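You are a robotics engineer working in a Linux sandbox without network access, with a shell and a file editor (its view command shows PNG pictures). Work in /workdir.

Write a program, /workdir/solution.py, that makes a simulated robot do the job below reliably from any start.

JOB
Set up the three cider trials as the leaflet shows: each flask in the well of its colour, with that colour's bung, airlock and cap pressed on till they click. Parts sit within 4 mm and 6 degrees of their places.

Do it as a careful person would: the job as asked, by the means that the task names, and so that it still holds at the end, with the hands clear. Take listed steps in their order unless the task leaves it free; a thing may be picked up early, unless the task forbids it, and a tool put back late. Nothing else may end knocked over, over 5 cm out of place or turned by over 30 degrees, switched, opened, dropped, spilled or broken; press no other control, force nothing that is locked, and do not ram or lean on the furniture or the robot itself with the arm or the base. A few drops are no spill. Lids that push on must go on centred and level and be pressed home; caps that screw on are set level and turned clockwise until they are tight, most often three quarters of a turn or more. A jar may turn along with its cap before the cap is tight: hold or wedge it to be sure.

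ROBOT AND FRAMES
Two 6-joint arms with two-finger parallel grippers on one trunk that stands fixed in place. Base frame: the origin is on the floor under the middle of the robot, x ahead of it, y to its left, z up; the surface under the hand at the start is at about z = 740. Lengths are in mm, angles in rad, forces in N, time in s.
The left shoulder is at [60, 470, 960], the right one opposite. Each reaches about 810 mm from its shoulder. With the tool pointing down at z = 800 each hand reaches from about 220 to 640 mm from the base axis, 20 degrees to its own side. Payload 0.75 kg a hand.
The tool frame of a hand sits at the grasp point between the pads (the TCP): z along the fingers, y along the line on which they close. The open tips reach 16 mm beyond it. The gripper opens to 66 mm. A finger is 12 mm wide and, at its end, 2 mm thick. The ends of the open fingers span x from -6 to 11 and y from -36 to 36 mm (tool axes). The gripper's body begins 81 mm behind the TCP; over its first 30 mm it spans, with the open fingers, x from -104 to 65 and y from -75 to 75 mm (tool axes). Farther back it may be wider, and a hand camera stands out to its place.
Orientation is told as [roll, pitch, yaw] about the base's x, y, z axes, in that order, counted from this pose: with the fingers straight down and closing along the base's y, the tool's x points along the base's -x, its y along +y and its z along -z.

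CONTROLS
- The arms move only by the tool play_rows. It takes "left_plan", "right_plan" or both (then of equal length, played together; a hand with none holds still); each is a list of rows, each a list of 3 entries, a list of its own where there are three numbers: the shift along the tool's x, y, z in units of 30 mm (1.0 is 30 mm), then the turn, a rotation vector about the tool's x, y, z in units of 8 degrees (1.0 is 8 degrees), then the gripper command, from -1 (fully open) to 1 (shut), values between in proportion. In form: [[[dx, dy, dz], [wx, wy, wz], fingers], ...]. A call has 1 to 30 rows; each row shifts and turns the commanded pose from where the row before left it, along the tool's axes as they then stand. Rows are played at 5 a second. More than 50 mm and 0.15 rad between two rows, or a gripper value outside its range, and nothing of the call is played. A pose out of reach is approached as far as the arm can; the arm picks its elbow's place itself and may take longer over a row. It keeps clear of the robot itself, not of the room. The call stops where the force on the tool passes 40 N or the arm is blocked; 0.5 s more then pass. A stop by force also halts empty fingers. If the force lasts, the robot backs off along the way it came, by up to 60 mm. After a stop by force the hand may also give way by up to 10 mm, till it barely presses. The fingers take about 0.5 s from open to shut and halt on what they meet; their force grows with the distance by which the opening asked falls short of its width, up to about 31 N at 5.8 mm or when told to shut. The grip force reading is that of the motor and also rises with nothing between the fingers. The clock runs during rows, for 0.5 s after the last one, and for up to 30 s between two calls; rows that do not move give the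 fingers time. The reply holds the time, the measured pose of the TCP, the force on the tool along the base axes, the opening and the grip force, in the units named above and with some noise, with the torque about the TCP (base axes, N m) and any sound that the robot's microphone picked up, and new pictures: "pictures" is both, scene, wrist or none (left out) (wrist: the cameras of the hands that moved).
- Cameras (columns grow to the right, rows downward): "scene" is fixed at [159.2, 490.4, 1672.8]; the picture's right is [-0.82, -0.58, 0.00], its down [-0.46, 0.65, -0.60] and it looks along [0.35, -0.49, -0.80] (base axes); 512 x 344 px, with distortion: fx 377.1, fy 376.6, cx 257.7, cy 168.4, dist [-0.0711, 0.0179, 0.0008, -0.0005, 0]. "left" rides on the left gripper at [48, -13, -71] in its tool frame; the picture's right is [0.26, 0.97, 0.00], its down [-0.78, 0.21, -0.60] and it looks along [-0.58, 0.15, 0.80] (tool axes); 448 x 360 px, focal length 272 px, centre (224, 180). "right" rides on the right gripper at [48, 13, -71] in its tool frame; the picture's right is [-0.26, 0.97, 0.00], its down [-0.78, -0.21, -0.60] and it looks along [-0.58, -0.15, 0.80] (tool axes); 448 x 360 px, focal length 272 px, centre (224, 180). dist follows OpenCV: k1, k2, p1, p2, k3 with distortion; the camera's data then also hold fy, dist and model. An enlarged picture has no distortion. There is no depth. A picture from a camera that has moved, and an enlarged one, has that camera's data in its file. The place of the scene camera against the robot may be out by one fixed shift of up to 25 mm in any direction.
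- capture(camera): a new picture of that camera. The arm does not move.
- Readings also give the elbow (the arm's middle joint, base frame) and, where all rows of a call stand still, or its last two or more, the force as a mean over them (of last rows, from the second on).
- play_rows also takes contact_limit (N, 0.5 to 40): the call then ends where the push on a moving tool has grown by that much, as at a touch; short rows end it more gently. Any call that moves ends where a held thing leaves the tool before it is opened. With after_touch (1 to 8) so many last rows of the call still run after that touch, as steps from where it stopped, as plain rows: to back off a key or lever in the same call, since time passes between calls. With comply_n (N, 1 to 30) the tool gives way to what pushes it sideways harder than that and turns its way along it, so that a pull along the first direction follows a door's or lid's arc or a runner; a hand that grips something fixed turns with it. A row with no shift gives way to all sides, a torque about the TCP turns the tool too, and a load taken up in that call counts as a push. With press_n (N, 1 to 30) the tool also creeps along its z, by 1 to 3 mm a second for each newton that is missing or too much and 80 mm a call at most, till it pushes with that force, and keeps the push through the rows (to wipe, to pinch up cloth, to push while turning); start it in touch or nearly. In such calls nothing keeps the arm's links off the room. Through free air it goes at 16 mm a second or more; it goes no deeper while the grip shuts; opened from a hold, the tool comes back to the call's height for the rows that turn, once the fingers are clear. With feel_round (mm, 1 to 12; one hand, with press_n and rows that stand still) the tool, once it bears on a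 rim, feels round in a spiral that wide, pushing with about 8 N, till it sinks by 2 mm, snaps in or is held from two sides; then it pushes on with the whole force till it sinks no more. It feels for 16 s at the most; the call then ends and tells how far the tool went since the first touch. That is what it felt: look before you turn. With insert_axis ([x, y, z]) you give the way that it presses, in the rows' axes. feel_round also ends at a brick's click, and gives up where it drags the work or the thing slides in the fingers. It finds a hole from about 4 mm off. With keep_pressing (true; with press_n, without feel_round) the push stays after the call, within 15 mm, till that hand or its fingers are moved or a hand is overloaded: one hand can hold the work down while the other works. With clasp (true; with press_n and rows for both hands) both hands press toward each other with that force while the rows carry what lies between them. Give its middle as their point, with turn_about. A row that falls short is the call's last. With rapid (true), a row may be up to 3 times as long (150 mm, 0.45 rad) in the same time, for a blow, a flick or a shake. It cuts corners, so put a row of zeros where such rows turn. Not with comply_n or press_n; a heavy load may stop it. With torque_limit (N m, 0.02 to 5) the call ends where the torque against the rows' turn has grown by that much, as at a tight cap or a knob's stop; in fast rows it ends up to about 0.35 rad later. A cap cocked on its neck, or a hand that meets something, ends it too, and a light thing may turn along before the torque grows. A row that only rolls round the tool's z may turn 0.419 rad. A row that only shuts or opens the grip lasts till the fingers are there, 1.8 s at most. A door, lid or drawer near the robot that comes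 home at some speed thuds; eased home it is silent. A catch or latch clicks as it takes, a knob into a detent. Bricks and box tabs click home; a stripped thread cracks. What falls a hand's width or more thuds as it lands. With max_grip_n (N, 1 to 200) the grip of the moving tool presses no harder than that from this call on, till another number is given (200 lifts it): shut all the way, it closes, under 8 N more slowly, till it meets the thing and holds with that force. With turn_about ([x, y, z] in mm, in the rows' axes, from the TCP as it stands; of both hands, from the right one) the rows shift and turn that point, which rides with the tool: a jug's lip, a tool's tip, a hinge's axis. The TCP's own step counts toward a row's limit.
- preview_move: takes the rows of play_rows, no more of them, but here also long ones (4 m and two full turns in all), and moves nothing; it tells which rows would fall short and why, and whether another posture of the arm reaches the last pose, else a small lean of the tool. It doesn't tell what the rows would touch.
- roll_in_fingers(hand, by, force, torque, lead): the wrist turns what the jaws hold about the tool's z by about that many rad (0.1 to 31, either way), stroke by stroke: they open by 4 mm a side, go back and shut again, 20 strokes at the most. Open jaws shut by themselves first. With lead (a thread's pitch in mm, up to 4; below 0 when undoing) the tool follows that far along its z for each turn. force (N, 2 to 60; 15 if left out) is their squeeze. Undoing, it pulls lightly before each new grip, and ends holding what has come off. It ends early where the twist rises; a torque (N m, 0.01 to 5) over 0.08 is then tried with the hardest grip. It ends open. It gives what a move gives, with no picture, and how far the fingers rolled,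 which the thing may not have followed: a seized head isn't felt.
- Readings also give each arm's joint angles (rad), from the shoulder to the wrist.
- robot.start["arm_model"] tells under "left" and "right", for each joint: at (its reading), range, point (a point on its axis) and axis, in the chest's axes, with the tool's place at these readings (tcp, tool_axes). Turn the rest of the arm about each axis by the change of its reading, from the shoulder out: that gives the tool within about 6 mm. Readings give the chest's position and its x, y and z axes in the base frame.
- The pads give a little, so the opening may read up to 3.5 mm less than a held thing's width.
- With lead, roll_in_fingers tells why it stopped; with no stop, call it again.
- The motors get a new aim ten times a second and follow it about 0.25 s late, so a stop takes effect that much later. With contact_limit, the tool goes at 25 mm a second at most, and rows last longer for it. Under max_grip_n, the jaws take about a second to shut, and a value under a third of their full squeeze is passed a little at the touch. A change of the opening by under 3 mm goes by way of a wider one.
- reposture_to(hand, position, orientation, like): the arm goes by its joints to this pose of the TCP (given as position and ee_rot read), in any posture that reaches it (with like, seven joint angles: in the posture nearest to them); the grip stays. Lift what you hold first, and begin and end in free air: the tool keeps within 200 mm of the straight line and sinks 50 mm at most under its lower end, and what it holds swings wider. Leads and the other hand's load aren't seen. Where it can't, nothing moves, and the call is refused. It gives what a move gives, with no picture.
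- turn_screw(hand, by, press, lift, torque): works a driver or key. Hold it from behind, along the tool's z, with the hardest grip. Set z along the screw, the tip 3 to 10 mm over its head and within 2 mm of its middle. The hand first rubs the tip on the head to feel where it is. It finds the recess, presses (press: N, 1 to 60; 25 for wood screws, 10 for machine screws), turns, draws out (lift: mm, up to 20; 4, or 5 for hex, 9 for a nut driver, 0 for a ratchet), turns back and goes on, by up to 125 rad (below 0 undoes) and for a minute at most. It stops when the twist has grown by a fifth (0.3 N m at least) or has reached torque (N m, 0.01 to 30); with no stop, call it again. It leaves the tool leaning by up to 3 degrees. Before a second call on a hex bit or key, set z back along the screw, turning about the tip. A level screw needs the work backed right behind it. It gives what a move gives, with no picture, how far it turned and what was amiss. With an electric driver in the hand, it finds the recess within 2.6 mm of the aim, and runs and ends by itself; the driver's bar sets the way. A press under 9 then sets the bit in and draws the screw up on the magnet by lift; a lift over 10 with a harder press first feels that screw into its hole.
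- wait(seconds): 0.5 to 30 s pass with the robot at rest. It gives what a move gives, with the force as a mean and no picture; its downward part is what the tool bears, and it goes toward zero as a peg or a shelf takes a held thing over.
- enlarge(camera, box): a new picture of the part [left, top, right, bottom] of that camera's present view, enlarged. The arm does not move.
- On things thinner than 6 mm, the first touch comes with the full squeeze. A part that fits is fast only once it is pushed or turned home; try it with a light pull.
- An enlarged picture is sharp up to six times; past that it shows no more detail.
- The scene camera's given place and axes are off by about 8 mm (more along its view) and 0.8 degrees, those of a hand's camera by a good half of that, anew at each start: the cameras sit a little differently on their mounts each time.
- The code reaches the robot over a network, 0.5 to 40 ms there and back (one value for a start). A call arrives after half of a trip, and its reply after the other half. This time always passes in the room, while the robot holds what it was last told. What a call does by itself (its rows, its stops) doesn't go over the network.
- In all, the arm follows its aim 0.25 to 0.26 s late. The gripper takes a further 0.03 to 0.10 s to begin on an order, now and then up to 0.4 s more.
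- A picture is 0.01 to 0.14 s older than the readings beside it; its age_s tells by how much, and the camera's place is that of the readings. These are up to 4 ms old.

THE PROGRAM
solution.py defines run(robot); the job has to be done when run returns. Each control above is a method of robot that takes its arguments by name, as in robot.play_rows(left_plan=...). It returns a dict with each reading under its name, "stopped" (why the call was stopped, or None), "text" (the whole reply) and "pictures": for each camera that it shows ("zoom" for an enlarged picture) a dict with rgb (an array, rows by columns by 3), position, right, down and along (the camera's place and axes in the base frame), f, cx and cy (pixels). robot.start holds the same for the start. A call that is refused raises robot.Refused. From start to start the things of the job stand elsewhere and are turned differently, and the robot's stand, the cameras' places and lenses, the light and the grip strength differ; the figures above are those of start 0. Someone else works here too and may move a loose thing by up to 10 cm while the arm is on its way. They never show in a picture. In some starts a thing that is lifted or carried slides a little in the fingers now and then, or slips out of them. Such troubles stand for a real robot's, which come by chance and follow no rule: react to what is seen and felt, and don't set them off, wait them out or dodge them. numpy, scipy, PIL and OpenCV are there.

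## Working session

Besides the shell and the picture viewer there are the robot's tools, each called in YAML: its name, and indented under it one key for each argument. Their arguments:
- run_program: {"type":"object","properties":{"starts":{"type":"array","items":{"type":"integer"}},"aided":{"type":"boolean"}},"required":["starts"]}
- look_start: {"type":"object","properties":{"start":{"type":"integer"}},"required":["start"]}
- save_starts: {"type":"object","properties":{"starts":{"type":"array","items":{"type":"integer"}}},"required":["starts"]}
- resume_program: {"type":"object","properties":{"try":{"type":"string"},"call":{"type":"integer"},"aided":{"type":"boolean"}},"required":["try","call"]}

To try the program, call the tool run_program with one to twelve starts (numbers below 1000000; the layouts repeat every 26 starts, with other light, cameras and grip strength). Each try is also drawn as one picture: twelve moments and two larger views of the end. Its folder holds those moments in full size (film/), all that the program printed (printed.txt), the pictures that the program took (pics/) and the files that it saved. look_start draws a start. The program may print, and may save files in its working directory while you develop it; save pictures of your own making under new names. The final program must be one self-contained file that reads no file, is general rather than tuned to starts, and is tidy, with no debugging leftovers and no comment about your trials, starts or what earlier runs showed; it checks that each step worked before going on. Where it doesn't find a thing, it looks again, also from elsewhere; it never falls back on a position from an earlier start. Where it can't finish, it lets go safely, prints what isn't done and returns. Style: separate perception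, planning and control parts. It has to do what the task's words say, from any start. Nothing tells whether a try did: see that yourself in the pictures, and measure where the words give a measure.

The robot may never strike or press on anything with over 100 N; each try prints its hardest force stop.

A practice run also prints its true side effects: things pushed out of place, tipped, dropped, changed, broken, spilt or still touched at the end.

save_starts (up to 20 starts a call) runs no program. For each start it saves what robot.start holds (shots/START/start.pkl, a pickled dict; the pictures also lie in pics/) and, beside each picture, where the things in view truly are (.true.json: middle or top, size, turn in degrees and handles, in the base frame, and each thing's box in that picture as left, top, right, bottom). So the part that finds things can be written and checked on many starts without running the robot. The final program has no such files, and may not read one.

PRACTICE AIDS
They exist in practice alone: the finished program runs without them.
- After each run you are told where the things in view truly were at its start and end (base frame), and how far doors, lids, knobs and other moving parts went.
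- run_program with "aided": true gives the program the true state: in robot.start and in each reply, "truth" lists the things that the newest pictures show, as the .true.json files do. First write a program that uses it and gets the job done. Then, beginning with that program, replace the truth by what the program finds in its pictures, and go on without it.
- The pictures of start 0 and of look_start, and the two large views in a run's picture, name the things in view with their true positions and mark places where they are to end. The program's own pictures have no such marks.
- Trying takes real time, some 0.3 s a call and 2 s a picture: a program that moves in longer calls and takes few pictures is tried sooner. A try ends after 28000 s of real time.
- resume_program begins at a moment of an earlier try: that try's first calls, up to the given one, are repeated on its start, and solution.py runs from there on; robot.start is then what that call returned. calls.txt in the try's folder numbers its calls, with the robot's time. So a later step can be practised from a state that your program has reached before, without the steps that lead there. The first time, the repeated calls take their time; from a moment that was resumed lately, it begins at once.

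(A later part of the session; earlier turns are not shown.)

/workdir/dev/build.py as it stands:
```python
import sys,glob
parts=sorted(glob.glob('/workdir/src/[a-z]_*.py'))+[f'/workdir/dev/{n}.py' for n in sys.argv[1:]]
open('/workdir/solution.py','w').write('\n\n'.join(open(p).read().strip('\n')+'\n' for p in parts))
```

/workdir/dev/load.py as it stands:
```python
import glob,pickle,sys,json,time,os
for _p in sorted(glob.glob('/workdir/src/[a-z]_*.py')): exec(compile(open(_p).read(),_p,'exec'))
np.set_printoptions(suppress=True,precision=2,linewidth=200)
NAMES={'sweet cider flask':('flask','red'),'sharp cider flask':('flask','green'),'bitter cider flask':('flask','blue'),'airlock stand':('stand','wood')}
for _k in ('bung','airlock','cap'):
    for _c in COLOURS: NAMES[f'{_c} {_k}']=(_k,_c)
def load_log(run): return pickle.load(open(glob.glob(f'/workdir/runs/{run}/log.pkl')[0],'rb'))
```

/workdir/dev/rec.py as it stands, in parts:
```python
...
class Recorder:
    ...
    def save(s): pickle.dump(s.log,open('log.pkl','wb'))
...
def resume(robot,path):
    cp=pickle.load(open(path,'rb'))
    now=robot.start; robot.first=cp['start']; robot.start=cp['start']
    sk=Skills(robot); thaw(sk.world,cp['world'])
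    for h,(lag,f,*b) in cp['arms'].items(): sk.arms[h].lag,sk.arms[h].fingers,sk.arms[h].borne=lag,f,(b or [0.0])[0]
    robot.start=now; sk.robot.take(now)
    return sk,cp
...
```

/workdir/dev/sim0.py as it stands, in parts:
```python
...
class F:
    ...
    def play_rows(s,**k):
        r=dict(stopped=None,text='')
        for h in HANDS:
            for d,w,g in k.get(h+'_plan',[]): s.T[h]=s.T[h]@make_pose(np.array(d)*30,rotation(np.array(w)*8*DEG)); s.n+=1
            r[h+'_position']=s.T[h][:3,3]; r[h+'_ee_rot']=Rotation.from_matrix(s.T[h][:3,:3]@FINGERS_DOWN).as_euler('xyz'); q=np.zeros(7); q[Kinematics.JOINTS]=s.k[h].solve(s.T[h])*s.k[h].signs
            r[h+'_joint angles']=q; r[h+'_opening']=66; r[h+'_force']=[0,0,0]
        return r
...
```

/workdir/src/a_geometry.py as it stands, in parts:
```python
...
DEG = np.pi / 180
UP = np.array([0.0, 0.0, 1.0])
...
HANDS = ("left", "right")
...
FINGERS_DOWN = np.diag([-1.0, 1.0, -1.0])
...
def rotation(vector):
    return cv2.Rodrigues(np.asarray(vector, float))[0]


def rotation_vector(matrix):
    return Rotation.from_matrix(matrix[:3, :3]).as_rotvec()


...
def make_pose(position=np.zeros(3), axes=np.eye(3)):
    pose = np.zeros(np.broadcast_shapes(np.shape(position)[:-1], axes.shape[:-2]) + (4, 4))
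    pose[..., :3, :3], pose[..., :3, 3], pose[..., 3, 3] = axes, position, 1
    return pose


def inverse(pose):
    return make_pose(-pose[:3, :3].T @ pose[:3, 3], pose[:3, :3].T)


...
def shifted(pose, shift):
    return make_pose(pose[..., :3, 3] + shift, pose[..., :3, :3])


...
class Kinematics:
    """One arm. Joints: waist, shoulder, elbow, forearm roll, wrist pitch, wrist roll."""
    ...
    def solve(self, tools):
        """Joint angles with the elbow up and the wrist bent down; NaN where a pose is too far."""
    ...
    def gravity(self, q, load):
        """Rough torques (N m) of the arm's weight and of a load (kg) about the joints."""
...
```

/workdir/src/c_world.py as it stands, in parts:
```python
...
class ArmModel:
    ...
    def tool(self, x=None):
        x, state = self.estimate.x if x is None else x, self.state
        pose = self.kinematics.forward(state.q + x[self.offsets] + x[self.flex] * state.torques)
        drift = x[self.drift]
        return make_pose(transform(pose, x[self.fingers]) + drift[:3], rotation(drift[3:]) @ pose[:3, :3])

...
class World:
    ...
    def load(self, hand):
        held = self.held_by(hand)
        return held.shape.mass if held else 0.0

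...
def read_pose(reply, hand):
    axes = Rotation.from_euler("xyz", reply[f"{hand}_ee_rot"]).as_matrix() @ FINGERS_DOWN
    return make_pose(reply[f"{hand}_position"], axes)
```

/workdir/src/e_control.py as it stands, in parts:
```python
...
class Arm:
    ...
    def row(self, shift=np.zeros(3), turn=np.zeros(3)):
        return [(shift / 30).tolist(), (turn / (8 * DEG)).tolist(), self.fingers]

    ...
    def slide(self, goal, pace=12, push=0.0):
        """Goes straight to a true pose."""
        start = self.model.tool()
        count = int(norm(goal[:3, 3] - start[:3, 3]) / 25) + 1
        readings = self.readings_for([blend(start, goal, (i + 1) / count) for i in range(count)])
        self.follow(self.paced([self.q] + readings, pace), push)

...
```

View /workdir/dev/m.png

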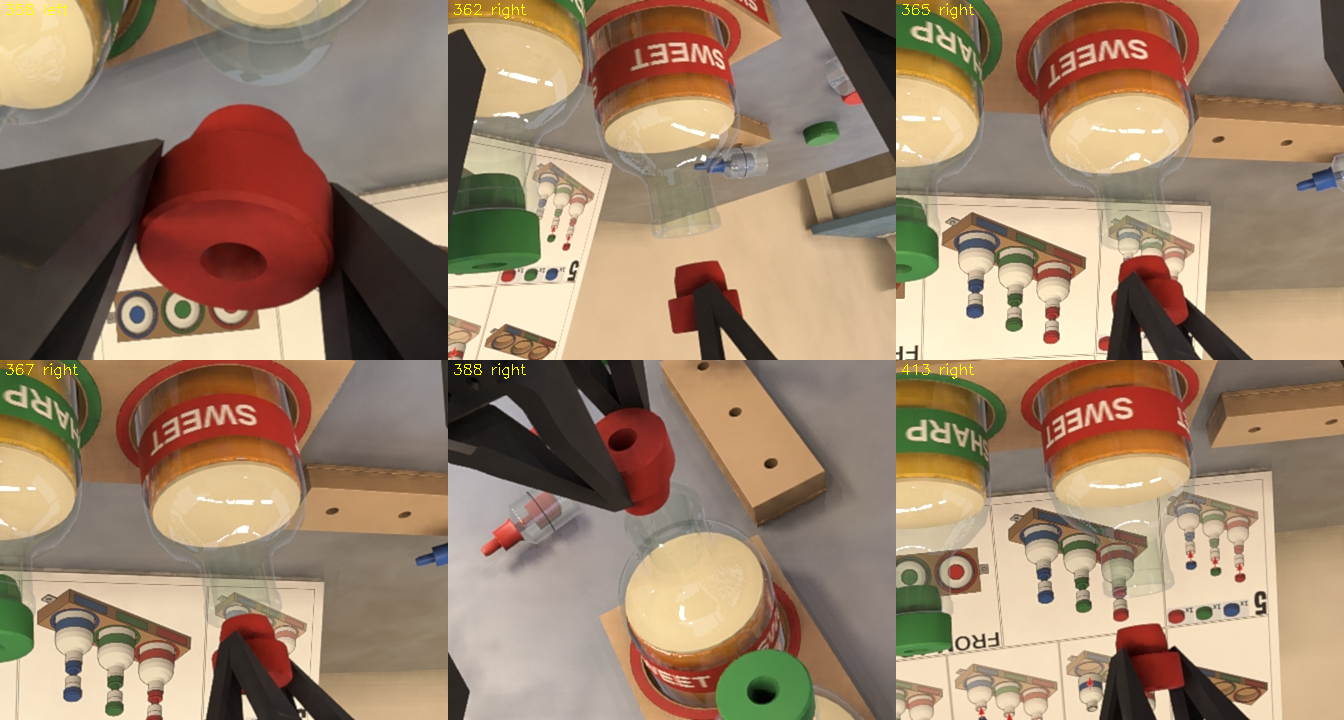

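```bash
cd /workdir && cat > dev/fr.py <<'EOF'
exec(open('/workdir/dev/load.py').read())
def series(run,h):
    log=load_log(run); st=log[0][2]; k=Kinematics(st['arm_model'][h],np.array(st['chest position'])); T=read_pose(st,h); out=[]; q=k.solve(T)
    for i,(name,a,r) in enumerate(log):
        if h+'_position' not in r: continue
        q0=q; q=k.solve(read_pose(r,h))
        if name=='play_rows' and h+'_plan' in a:
            cs=[k.solve(T)]
            for d,w,g in a[h+'_plan']: T=T@make_pose(np.array(d)*30,rotation(np.array(w)*8*DEG)); cs.append(k.solve(T))
            if r['stopped']: T=read_pose(r,h); continue
            out.append(dict(i=i,cs=np.array(cs),c=cs[-1],q0=q0,q=q,g=k.gravity(q,0),gl=k.gravity(q,1)-k.gravity(q,0),op=r[h+'_opening'],grip=r[h+'_gripper_force'],F=np.array(r[h+'_force']),p=np.array(r[h+'_position']),still=all(not any(d) and not any(w) for d,w,g in a[h+'_plan'])))
    return out
if __name__=='__main__':
  for run in sys.argv[1:]:
    for h in HANDS:
        S=[s for s in series(run,h) if not s['still'] and s['grip']<10]
        print(run,h,len(S),end=' ')
        for j in range(6):
            est=[]
            for a,b in zip(S,S[1:]):
                da,db=(x['q'][j]-x['q0'][j] for x in (a,b))
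                la=a['cs'][-2,j]-a['cs'][max(-4,-len(a['cs'])),j]
                if b['i']-a['i']<4 and da*db<0 and min(abs(da),abs(db))>0.004 and la*da>0 and np.abs(a['q']-b['q']).max()<0.25:
                    est.append(((b['c']-b['q'])-(a['c']-a['q']))[j]*np.sign(db)/2*1e3)
            print(f'| {np.median(est):4.1f}±{np.std(est):3.1f}({len(est):2d})' if est else '|      -      ',end='')
        print()
EOF
python dev/fr.py 013_start14 013_start1 013_start4 013_start7 009_start14
```

```text
013_start14 left 72 |      -      | 12.0±1.5( 8)|  3.3±0.0( 1)| -1.6±2.7( 4)| -1.2±0.1( 2)|  0.2±3.3( 4)
013_start14 right 18 |      -      |      -      |  4.4±0.7( 2)|  2.1±0.0( 1)|      -      |  4.3±0.0( 1)
013_start1 left 28 |      -      | 12.6±0.0( 1)|      -      | -1.8±0.9( 2)|  1.8±2.9( 2)|  0.4±0.0( 1)
013_start1 right 55 |  1.1±0.1( 2)| 12.9±0.0( 1)|  5.8±3.8( 3)|  1.9±1.4( 3)| -1.1±1.9( 5)|  1.8±1.0( 2)
013_start4 left 138 |  3.4±0.0( 1)| 13.7±5.7( 6)|  2.0±3.9(11)| -1.8±1.1( 6)|  2.9±3.6( 5)|  2.4±4.6( 7)
013_start4 right 66 |      -      | 13.5±0.0( 1)|  6.0±1.3( 3)| -0.8±0.0( 1)|  0.4±3.1( 2)|  2.2±0.7( 2)
013_start7 left 27 |      -      | 12.3±2.8( 2)|  7.9±2.4( 2)|      -      | -2.0±2.3( 2)|  1.2±1.5( 2)
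013_start7 right 34 |  1.5±0.0( 1)|  9.1±2.8( 2)| 11.9±0.0( 1)| -0.6±0.5( 2)|      -      |  3.1±0.2( 2)
009_start14 left 19 |      -      |  4.7±0.0( 1)|  6.2±1.1( 2)|      -      |  0.5±2.3( 2)|  7.7±0.0( 1)
009_start14 right 18 |      -      |      -      |  4.4±0.0( 1)| -0.8±0.7( 4)|      -      |      -      
```

```bash
cd /workdir && cat > dev/fr2.py <<'EOF'
exec(open('/workdir/dev/fr.py').read().split("if __name__")[0])
np.set_printoptions(precision=1,formatter={'float':lambda v:f'{v:6.1f}'})
run,h,lo,hi=sys.argv[1],sys.argv[2],int(sys.argv[3]),int(sys.argv[4])
for s in series(run,h):
    if lo<=s['i']<=hi: print(s['i'],f"{len(s['cs'])-1:2d}",'dc',(s['c']-s['cs'][0])*1e3,'dq',(s['q']-s['q0'])*1e3,'lag',(s['c']-s['q'])*1e3,'F',s['F'],'g',s['g'][1:3])
EOF
python dev/fr2.py 013_start4 left 344 372;  python dev/fr2.py 013_start4 left 220 236
```

```text
344  3 dc [ -16.6  -86.2  146.2   41.1 -165.4 -161.5] dq [  -7.5  -47.3  124.8   33.9 -148.8 -153.0] lag [  -6.9  -37.6   22.0   32.8  -11.5  -16.7] F [   6.4   -2.3   -1.0] g [   8.8    3.5]
346  3 dc [   0.1   48.1   31.2    4.0  -72.5   -4.5] dq [  -0.3   11.0   42.4    3.4  -81.6   -2.9] lag [  -6.5   -0.5   10.8   33.4   -2.4  -18.3] F [   0.4    0.5    1.4] g [   8.8    3.5]
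348  3 dc [  -0.4   31.6   -9.4   -3.4  -18.8   -0.0] dq [  -2.6   30.2    0.7    3.6  -23.0   -6.3] lag [  -4.3    0.9    0.6   26.4    1.8  -12.0] F [  -3.7    2.1    0.7] g [   8.8    3.4]
349  2 dc [   7.9    3.0  -10.8   -4.5    9.5   11.1] dq [  -0.0   -0.6    1.7    0.1    0.9   -0.1] lag [   3.7    4.5  -11.8   21.8   10.5   -0.8] F [  -4.1    1.8    1.0] g [   8.8    3.4]
350  2 dc [   1.4    3.9  -12.9   -4.7    8.9    6.4] dq [   0.4    6.0  -12.5   -1.3    9.6    1.1] lag [   4.8    2.4  -12.2   18.4    9.9    4.4] F [  -5.7    2.7    2.0] g [   8.8    3.4]
351  2 dc [   0.8  -14.5   -1.0   -3.4   -4.5    5.1] dq [   0.7    1.4  -21.0  -18.3   14.3   20.1] lag [   4.9  -13.4    7.9   33.2   -8.9  -10.6] F [  -5.1    1.9   -0.1] g [   8.9    3.4]
352  2 dc [   0.3  -12.6   20.7   15.5  -12.2  -15.6] dq [  -0.4   -0.9   15.1   19.3  -19.0  -15.9] lag [   5.6  -25.2   13.4   29.5   -2.1  -10.4] F [   5.8   -2.7   -0.9] g [   8.9    3.4]
353  2 dc [   0.7   -3.7    5.7   -4.3    5.1    5.1] dq [   0.2   -0.7   19.7    0.1   -0.0    2.3] lag [   6.1  -28.2   -0.5   25.1    3.0   -7.6] F [  -0.2   -0.1   -1.6] g [   8.8    3.4]
354  1 dc [   0.0    0.0    0.0    0.0    0.0    0.0] dq [  -0.3   -0.2   -8.7   -2.1    6.1   -2.8] lag [   6.3  -27.9    8.2   27.3   -3.1   -4.8] F [   2.4   -2.0    0.3] g [   8.8    3.4]
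355  7 dc [  -2.0  -68.6  -29.9   -0.4   94.3   -0.1] dq [   0.1  -64.0  -21.3    1.0   96.2   -0.9] lag [   4.3  -32.5   -0.4   25.8   -5.0   -4.0] F [   1.9    0.5   -2.1] g [   8.8    3.5]
357 15 dc [-324.0 -453.7  421.6   19.4   32.4  -82.8] dq [-315.0 -468.8  424.3   32.4   26.0  -80.3] lag [  -5.8  -15.6   -2.2   14.3    4.6  -10.2] F [   3.1   -2.3   -0.1] g [   7.3    3.5]
359  3 dc [  -1.5   37.2   43.6   -2.0  -37.3   -3.6] dq [  -3.9    4.0   52.3    1.7  -44.1  -10.3] lag [  -3.4   17.6  -10.9   10.6   11.5   -3.5] F [   0.8    0.7    0.9] g [   7.3    3.5]
366  2 dc [   8.7   21.1  -12.8   -5.0    2.8    7.2] dq [   2.2   27.2  -16.1  -12.5    9.5    9.0] lag [   4.8    7.9  -10.6   17.7    4.3   -3.4] F [  -3.4    2.9   -1.0] g [   7.4    3.5]
368  2 dc [   3.4  -20.4   20.1    4.9  -20.3    3.5] dq [   6.0   -1.1    4.7    0.2  -13.7    6.4] lag [   2.2  -11.4    4.8   22.4   -2.3   -6.3] F [   0.8   -2.2   -1.4] g [   7.4    3.5]
369  3 dc [  -7.1   30.6   22.3    4.5  -31.5  -11.3] dq [  -0.5    6.6   30.0    8.7  -41.5   -4.2] lag [  -4.5   12.6   -2.9   18.3    7.7  -13.5] F [   1.1   -0.6    1.7] g [   7.4    3.4]
370  3 dc [  -1.7   10.2   15.4   -3.4  -21.4   -1.6] dq [  -2.6    5.0    4.5    2.2  -13.4   -5.9] lag [  -3.6   17.8    7.9   12.7   -0.3   -9.2] F [  -1.1    2.0    9.0] g [   7.4    3.4]
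371  2 dc [   2.4    4.5    2.2   -4.7   -1.8    8.2] dq [   0.5    0.3   -0.2   -2.6   -3.2   -0.8] lag [  -1.7   22.0   10.3   10.5    1.0   -0.2] F [  -2.6    2.5   11.1] g [   7.4    3.4]
372  2 dc [  -2.7   10.1    7.0   -2.2   13.8    0.2] dq [   0.8    1.2   -2.5   -1.6    9.3    3.7] lag [  -5.3   30.9   19.8    9.9    5.5   -3.7] F [  -1.6    2.0   14.5] g [   7.4    3.4]
220  5 dc [ -18.1  107.3 -230.8   22.1 -221.1 -162.8] dq [  -7.4  106.0 -239.4   15.5 -218.0 -153.0] lag [  -7.3    1.1    9.9   -5.9  -14.4   -0.7] F [   0.4   -0.7    1.7] g [   9.0    3.7]
221  6 dc [  -3.4   18.8   63.6    1.8  -77.9   14.7] dq [  -3.1   24.7   54.8    2.6  -73.1   13.2] lag [  -7.6   -4.9   18.8   -6.7  -19.2    0.8] F [  -0.2    1.9    0.8] g [   9.1    3.7]
222  2 dc [  -0.2   11.3   27.3   -4.1  -32.7   -9.4] dq [   0.2    4.8   37.0   -0.1  -41.8   -0.2] lag [  -8.0    1.5    9.1  -10.7  -10.1   -8.4] F [   0.0    0.7    1.0] g [   9.0    3.7]
223  2 dc [  -0.1  -15.9   -9.9   -1.4    6.0   -6.5] dq [  -0.7    1.0   -8.6   -2.5   15.1  -14.6] lag [  -7.4  -15.4    7.8   -9.6  -19.1   -0.2] F [  -2.2    3.3    0.4] g [   9.0    3.7]
224  2 dc [   3.1   -9.1   12.0    3.1   -8.7   11.0] dq [   0.0    0.1   -1.6    2.6  -10.8    3.7] lag [  -4.3  -24.5   21.4   -9.1  -17.0    7.0] F [   2.4   -5.1   -1.0] g [   9.1    3.7]
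225  1 dc [   0.0    0.0    0.0    0.0    0.0    0.0] dq [  -0.7    0.2   -1.9    5.2    6.4   -2.5] lag [  -3.6  -24.7   23.2  -14.3  -23.4    9.5] F [  -0.9    0.9    0.1] g [   9.1    3.7]
226  7 dc [   1.0  -47.0 -106.2    5.2  114.3  -16.2] dq [  -0.3  -11.0  -87.2   -2.0  116.5   -0.4] lag [  -2.3  -60.7    4.2   -7.1  -25.6   -6.3] F [  -0.3   -2.2   -7.3] g [   9.1    3.7]
228  7 dc [  -0.1   10.1 -152.2    2.3  151.2   -7.3] dq [ -15.1    7.9 -153.5    2.0  151.5   -7.5] lag [  15.0    2.1    1.3    0.2   -0.4    0.2] F [  -5.0    8.1   -5.3] g [   9.0    3.7]
230  3 dc [ -68.6 -286.4  597.0  -38.3 -454.1   59.9] dq [ -67.6 -206.3  590.4  -40.4 -455.5   66.6] lag [  14.0  -78.0    8.3    2.3    0.7   -6.5] F [   8.2  -17.8   -8.6] g [   8.3    3.5]
232  3 dc [   8.5  -64.8  -50.3   20.8   76.9  -37.3] dq [   5.6  -27.0  -32.5   11.1   76.2  -24.3] lag [   2.9  -37.8  -17.8    9.7    0.8  -13.0] F [   0.1   -1.2   -7.2] g [   8.2    3.6]
233  2 dc [  -0.4   28.7   44.1   -1.4  -76.0   14.1] dq [  -0.3   -0.2   22.4    7.1  -64.2   -1.0] lag [   2.8   -8.9    3.8    1.2  -11.0    2.1] F [   0.9   -0.8   -3.9] g [   8.2    3.6]
234  3 dc [   0.2   17.4   16.3   -7.6  -30.2    4.4] dq [   0.4    8.5   28.8   -4.8  -43.1    4.4] lag [   2.6   -0.0   -8.7   -1.5    2.0    2.1] F [   0.3   -0.8   -3.8] g [   8.2    3.5]
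235  2 dc [  -3.1   28.3    5.7   -2.1   14.6    0.9] dq [  -0.3   11.3   -0.3   -2.1    7.2    2.2] lag [  -0.3   17.0   -2.7   -1.5    9.3    0.8] F [  -0.8    2.1    4.9] g [   8.2    3.5]
236  1 dc [   0.0    0.0    0.0    0.0    0.0    0.0] dq [  -0.6   -0.5    1.8    5.7   -5.8   -4.4] lag [   0.3   17.4   -4.6   -7.2   15.1    5.2] F [   1.0   -0.9    0.1] g [   8.2    3.5]
```

```bash
cd /workdir && cat > dev/p4.py <<'EOF'
def run(robot):
    global REC
    REC=robot=Recorder(robot); out=[]
    try:
        sk,cp=resume(robot,'/workdir/runs/009_start14/cp_bung.pkl'); w=sk.world
        arm=sk.arms['left']; k=arm.kinematics
        arm.slide(shifted(arm.model.tool(),UP*80))
        R=arm.model.tool()[:3,:3]
        def go(tag,d,n=1,still=0,**o):
            r=robot.play_rows(left_plan=[arm.row(R.T@np.array(d,float)/n)]*n+[arm.row()]*still,pictures='none',**o)
            out.append((tag,d,read_pose(r,'left'),r['left_joint angles'],r['clock']))
        for i in range(20): go('tiny',[0,0,0.02*(-1)**i])
        for i in range(12): go('tiny5',[0,0,0.1*(-1)**i],5,3)
        for i in range(20): go('up1',[0,0,1])
        for i in range(12): go('up1s',[0,0,1],1,4)
        for i in range(20): go('y1',[0,1,0])
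        for i in range(14): go('lim',[0,1,0],contact_limit=30)
        for i in range(14): go('comply',[0,1,0],comply_n=30)
        for i in range(14): go('rapid',[0,1,0],rapid=True)
        pickle.dump(out,open('ramp.pkl','wb'))
    finally: robot.save()
EOF
python dev/build.py rec p4
```

```text
(no output)
```

resume_program:
  try: "009_start14"
  call: 100

```text
start 14: the program ran to its end; ended at 272 s after 127 calls; force stops 0; side effects: tf bung green is still touched; picture: runs/014_start14/film.png
truly, at the start (base frame, mm): sweet cider flask middle [370.0, -194.0, 805.0], turned -63.0 degrees; sharp cider flask middle [608.0, -291.0, 805.0], turned 54.0 degrees; bitter cider flask middle [446.0, -402.0, 805.0], turned -115.0 degrees; red bung middle [399.0, 273.0, 754.0], turned 152.0 degrees; red airlock middle [438.0, 192.0, 756.0], turned 174.0 degrees; red cap middle [380.0, 343.0, 748.0], turned -33.0 degrees; green bung middle [617.0, 147.0, 754.0], turned 18.0 degrees; green airlock middle [684.0, 305.0, 756.0], turned 170.0 degrees; green cap middle [316.0, -26.0, 748.0], turned 13.0 degrees; blue bung middle [279.0, 275.0, 754.0], turned 22.0 degrees; blue airlock middle [484.0, 331.0, 756.0], turned -179.0 degrees; blue cap middle [386.0, -46.0, 748.0], turned 87.0 degrees; airlock stand middle [595.0, 285.0, 750.0], turned -90.0 degrees
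truly, at the end (base frame, mm): sweet cider flask middle [370.0, -194.0, 805.0], turned -63.0 degrees; sharp cider flask middle [496.0, 1.0, 815.0], turned 84.0 degrees; bitter cider flask middle [446.0, -402.0, 805.0], turned -115.0 degrees; red bung middle [399.0, 273.0, 754.0], turned 152.0 degrees; red airlock middle [438.0, 192.0, 756.0], turned 174.0 degrees; red cap middle [380.0, 343.0, 748.0], turned -33.0 degrees; green bung middle [495.0, 61.0, 1023.0], turned 19.0 degrees; green airlock middle [684.0, 305.0, 756.0], turned 170.0 degrees; green cap middle [316.0, -26.0, 748.0], turned 13.0 degrees; blue bung middle [279.0, 275.0, 754.0], turned 22.0 degrees; blue airlock middle [484.0, 331.0, 756.0], turned -179.0 degrees; blue cap middle [386.0, -46.0, 748.0], turned 87.0 degrees; cider trial leaflet middle [802.0, -2.0, 873.0], turned -91.0 degrees; airlock stand middle [595.0, 285.0, 750.0], turned -90.0 degrees
```

```bash
cd /workdir && cat > dev/t5.py <<'EOF'
exec(open('/workdir/dev/load.py').read())
np.set_printoptions(precision=1,formatter={'float':lambda v:f'{v:5.1f}'})
o=pickle.load(open(sys.argv[1],'rb'))
for tag,g in itertools.groupby(o,key=lambda x:x[0]):
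    g=list(g); P=np.array([x[2] for x in g]); V=np.column_stack([P[:,:3,3]-P[0,:3,3],[rotation_vector(p@inverse(P[0]))*1e3 for p in P]]); D=np.diff(V,axis=0)
    print(tag,'dt',round((g[-1][4]-g[0][4])/len(D),2),'mean step',D.mean(0),'sd step',D.std(0))
    if tag in sys.argv[2:]:
        for v,x in zip(V,g): print('    ',v,(np.array(x[3])-g[0][3])[[0,1,3,4,5,6]]*1e3)
EOF
python dev/t5.py runs/014_start14/ramp.pkl tiny y1
```

```text
tiny dt 0.71 mean step [  0.1   0.0   0.3  -0.4  -0.3  -0.0] sd step [  0.1   0.1   0.1   0.6   0.6   0.4]
     [  0.0   0.0   0.0   0.0   0.0   0.0] [  0.0   0.0   0.0   0.0   0.0   0.0]
     [ -0.1   0.0   0.1  -1.0   1.1  -1.4] [  0.0   0.0   0.0   2.0   0.0   0.0]
     [  0.0   0.0   0.5  -2.5  -0.3  -1.4] [ -2.0   0.0   0.0   2.0   0.0   0.0]
     [  0.2  -0.2   1.0  -2.5  -0.3  -0.4] [ -2.0   0.0  -2.0   2.0   0.0   0.0]
     [  0.3  -0.2   1.4  -3.2  -1.0  -0.4] [ -2.0  -2.0  -2.0   2.0   0.0   0.0]
     [  0.3  -0.1   1.9  -3.2  -1.0  -0.4] [ -2.0  -2.0  -2.0   2.0   0.0   0.0]
     [  0.4  -0.1   2.2  -3.2  -1.0  -0.4] [ -2.0  -2.0  -2.0   2.0   0.0   0.0]
     [  0.6  -0.1   2.6  -4.6  -2.4  -0.4] [ -2.0  -2.0  -2.0   2.0   0.0   0.0]
     [  0.7  -0.1   2.9  -4.6  -2.4  -0.4] [ -2.0  -2.0  -4.0   2.0   0.0   0.0]
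     [  0.7  -0.1   2.9  -4.6  -2.4  -0.4] [ -2.0  -2.0  -4.0   2.0   0.0   0.0]
     [  0.7  -0.1   3.2  -4.6  -2.4  -0.4] [ -2.0  -4.0  -4.0   2.0   0.0   0.0]
     [  0.8  -0.2   3.8  -6.1  -3.8  -0.4] [ -2.0  -4.0  -4.0   2.0   0.0   0.0]
     [  0.9  -0.2   4.0  -6.1  -3.8  -0.4] [ -2.0  -4.0  -4.0   2.0   0.0   0.0]
     [  0.9  -0.2   4.3  -6.1  -3.8  -0.4] [ -2.0  -4.0  -5.0   2.0   0.0   0.0]
     [  0.9   0.0   4.4  -7.5  -5.1  -0.4] [ -2.0  -4.0  -5.0   2.0   0.0   0.0]
     [  0.9   0.0   4.6  -7.5  -5.1  -0.4] [ -2.0  -4.0  -5.0   2.0   0.0  -1.0]
     [  1.0   0.0   4.9  -7.5  -5.1  -0.4] [ -2.0  -4.0  -5.0   2.0   0.0  -1.0]
     [  1.0  -0.1   5.2  -7.5  -5.1  -0.4] [ -2.0  -4.0  -5.0   2.0   0.0  -1.0]
     [  1.1  -0.1   5.4  -8.3  -5.8  -0.4] [ -2.0  -6.0  -5.0   2.0   0.0  -1.0]
     [  1.1   0.0   5.6  -8.3  -5.8  -0.4] [ -2.0  -6.0  -5.0   2.0   0.0  -1.0]
tiny5 dt 2.11 mean step [  0.1   0.0   0.4  -0.5  -0.4   0.2] sd step [  0.1   0.1   0.2   0.6   0.6   0.7]
up1 dt 0.72 mean step [  0.0   0.1   0.5   0.4   0.3   0.2] sd step [  0.2   0.3   0.8   1.7   1.7   0.8]
up1s dt 1.51 mean step [ -0.0   0.0   1.1  -0.3  -0.3   0.4] sd step [  0.2   0.2   0.8   1.5   1.5   0.9]
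y1 dt 0.71 mean step [ -0.1   0.8   0.2  -0.3  -0.2  -0.4] sd step [  0.4   0.5   0.5   1.1   1.0   1.3]
     [  0.0   0.0   0.0   0.0   0.0   0.0] [  0.0   0.0   0.0   0.0   0.0   0.0]
     [ -0.2  -0.1   0.2   0.0  -0.0  -2.0] [  0.0   0.0   0.0   2.0   0.0  -2.0]
     [ -0.3  -0.2   0.3  -1.0   1.0  -3.4] [  0.0   0.0   0.0   2.0   0.0  -3.0]
     [ -0.5   0.2   1.4  -4.6  -2.4  -3.4] [  0.0  -5.0   5.0   2.0  -6.0  -3.0]
     [ -1.3   0.5   1.4  -4.6  -2.4  -5.4] [  0.0  -8.0  12.0   4.0  -9.0  -5.0]
     [ -1.8   0.8   2.6  -4.6  -2.4  -7.4] [  0.0 -10.0  12.0   6.0  -9.0  -8.0]
     [ -2.0   2.1   2.2  -3.2  -1.0  -7.4] [ -2.0 -14.0  19.0   7.0  -9.0 -10.0]
     [ -1.9   3.4   2.1  -3.2  -1.0  -7.4] [ -4.0 -17.0  26.0   9.0 -13.0 -12.0]
     [ -2.3   3.8   1.9  -3.2  -1.0  -7.4] [ -4.0 -21.0  29.0   9.0 -14.0 -12.0]
     [ -2.3   4.2   1.6  -3.2  -1.0  -7.4] [ -4.0 -21.0  31.0   9.0 -16.0 -12.0]
     [ -2.3   5.7   1.8  -3.2  -1.0  -9.4] [ -6.0 -26.0  38.0  11.0 -18.0 -17.0]
     [ -2.2   6.8   2.0  -3.9  -1.7  -7.4] [ -7.0 -29.0  45.0  12.0 -19.0 -17.0]
     [ -1.4   7.9   2.1  -3.9  -1.7  -7.4] [-11.0 -29.0  45.0  14.0 -21.0 -22.0]
     [ -1.7   8.4   2.2  -2.2  -2.1  -7.0] [-11.0 -33.0  49.0  16.0 -21.0 -22.0]
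     [ -1.6  10.1   2.5  -2.2  -2.1  -7.0] [-13.0 -38.0  56.0  18.0 -25.0 -26.0]
     [ -1.0  11.3   2.1  -3.2  -1.0  -8.4] [-16.0 -38.0  59.0  19.0 -26.0 -29.0]
     [ -1.4  12.0   3.0  -4.6  -2.4  -8.4] [-16.0 -43.0  63.0  21.0 -28.0 -29.0]
     [ -1.4  13.5   2.8  -4.6  -2.4  -7.4] [-18.0 -47.0  70.0  23.0 -32.0 -33.0]
     [ -1.8  13.9   2.6  -4.6  -2.4  -9.4] [-18.0 -49.0  75.0  23.0 -33.0 -33.0]
     [ -1.6  14.9   3.1  -5.3  -3.1  -7.4] [-21.0 -52.0  77.0  25.0 -33.0 -35.0]
lim dt 0.71 mean step [ -0.1   1.0   0.1  -0.1  -0.1  -0.2] sd step [  0.2   0.6   0.4   0.5   0.7   1.1]
comply dt 0.72 mean step [ -0.0   1.0   0.1  -0.2  -0.0   0.0] sd step [  0.3   0.5   0.3   1.1   0.5   0.9]
rapid dt 0.72 mean step [  0.0   1.1   0.2  -0.1   0.1  -0.1] sd step [  0.4   0.6   0.3   0.6   0.7   1.0]
```

```bash
cd /workdir && cat > dev/t6.py <<'EOF'
exec(open('/workdir/dev/load.py').read())
np.set_printoptions(precision=1,formatter={'float':lambda v:f'{v:7.1f}'})
log=load_log('011_start14'); T=read_pose(log[1][2],'left')
for i,(n,a,r) in enumerate(log[2:],2):
    for d,w,g in a['left_plan']: T=T@make_pose(np.array(d)*30,rotation(np.array(w)*8*DEG))
    if 45<=i<=72: print(i,T[:3,3],np.array(r['left_position']),Rotation.from_matrix(T[:3,:3]@FINGERS_DOWN.T).as_euler('xyz')*1e3,np.array(r['left_ee_rot'])*1e3)
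EOF
python dev/t6.py
```

```text
45 [  497.8    13.7   976.2] [  501.9    18.9   992.7] [   76.5  -734.5  -829.5] [   77.0  -761.0  -820.0]
46 [  497.2    12.1   976.0] [  501.9    16.5   992.5] [   72.0  -736.7  -826.8] [   77.0  -768.0  -822.0]
47 [  496.5    10.5   975.8] [  501.5    15.9   992.3] [   67.5  -738.8  -824.1] [   79.0  -766.0  -825.0]
48 [  495.9     8.9   975.6] [  500.9    13.7   992.7] [   62.9  -740.8  -821.3] [   71.0  -770.0  -817.0]
49 [  495.3     7.3   975.5] [  499.2    11.9   992.8] [   58.3  -742.9  -818.6] [   66.0  -770.0  -814.0]
50 [  494.6     5.7   975.3] [  499.5     9.6   993.6] [   53.6  -745.0  -815.8] [   54.0  -782.0  -806.0]
51 [  494.0     4.1   975.1] [  498.6     8.8   992.6] [   49.0  -747.0  -813.0] [   52.0  -779.0  -806.0]
52 [  493.4     2.5   974.9] [  498.2     6.8   991.8] [   44.3  -749.0  -810.2] [   56.0  -777.0  -812.0]
53 [  492.7     0.9   974.7] [  497.2     5.7   991.2] [   39.6  -751.0  -807.3] [   38.0  -777.0  -799.0]
54 [  492.1    -0.7   974.6] [  496.4     4.4   990.9] [   34.9  -753.0  -804.4] [   38.0  -777.0  -801.0]
55 [  491.4    -2.3   974.4] [  496.6     2.2   992.5] [   30.2  -754.9  -801.5] [   33.0  -789.0  -794.0]
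56 [  490.7    -3.9   974.2] [  495.8     1.2   992.7] [   25.4  -756.9  -798.6] [   30.0  -790.0  -791.0]
57 [  490.1    -5.4   974.1] [  495.1     0.4   992.0] [   20.6  -758.8  -795.6] [   28.0  -789.0  -792.0]
58 [  489.4    -7.0   973.9] [  493.4    -2.5   990.9] [   15.8  -760.7  -792.7] [   14.0  -789.0  -783.0]
59 [  488.7    -8.6   973.7] [  493.4    -2.8   991.1] [   10.9  -762.6  -789.7] [   12.0  -791.0  -782.0]
60 [  488.0   -10.2   973.5] [  491.4    -4.9   990.3] [    6.0  -764.4  -786.6] [   16.0  -791.0  -791.0]
61 [  487.3   -11.7   973.4] [  491.4    -5.7   990.5] [    1.2  -766.3  -783.6] [   10.0  -791.0  -782.0]
62 [  486.7   -13.3   973.2] [  491.5    -8.9   992.2] [   -3.8  -768.1  -780.5] [    2.0  -803.0  -777.0]
63 [  486.0   -14.9   973.0] [  489.6   -11.0   992.1] [   -8.7  -769.9  -777.4] [    2.0  -805.0  -782.0]
64 [  485.3   -16.4   972.8] [  488.9   -12.2   990.2] [  -13.7  -771.7  -774.3] [  -11.0  -802.0  -770.0]
65 [  484.6   -18.0   972.7] [  488.9   -13.8   988.8] [  -18.7  -773.4  -771.1] [  -16.0  -799.0  -766.0]
66 [  483.9   -19.6   972.5] [  488.9   -16.6   990.5] [  -23.7  -775.2  -767.9] [  -26.0  -812.0  -757.0]
67 [  483.1   -21.1   972.3] [  487.9   -18.0   990.5] [  -28.7  -776.9  -764.7] [  -26.0  -811.0  -761.0]
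68 [  482.4   -22.7   972.2] [  487.5   -18.4   989.9] [  -33.8  -778.6  -761.5] [  -23.0  -810.0  -764.0]
69 [  481.7   -24.2   972.0] [  486.7   -19.6   990.1] [  -38.9  -780.2  -758.3] [  -32.0  -813.0  -756.0]
70 [  481.0   -25.8   971.8] [  485.0   -21.4   988.9] [  -44.0  -781.9  -755.0] [  -38.0  -812.0  -749.0]
71 [  480.2   -27.3   971.6] [  484.6   -22.1   988.5] [  -49.1  -783.5  -751.7] [  -47.0  -812.0  -743.0]
72 [  479.5   -28.9   971.5] [  483.9   -24.1   988.1] [  -54.3  -785.1  -748.4] [  -44.0  -813.0  -750.0]
```

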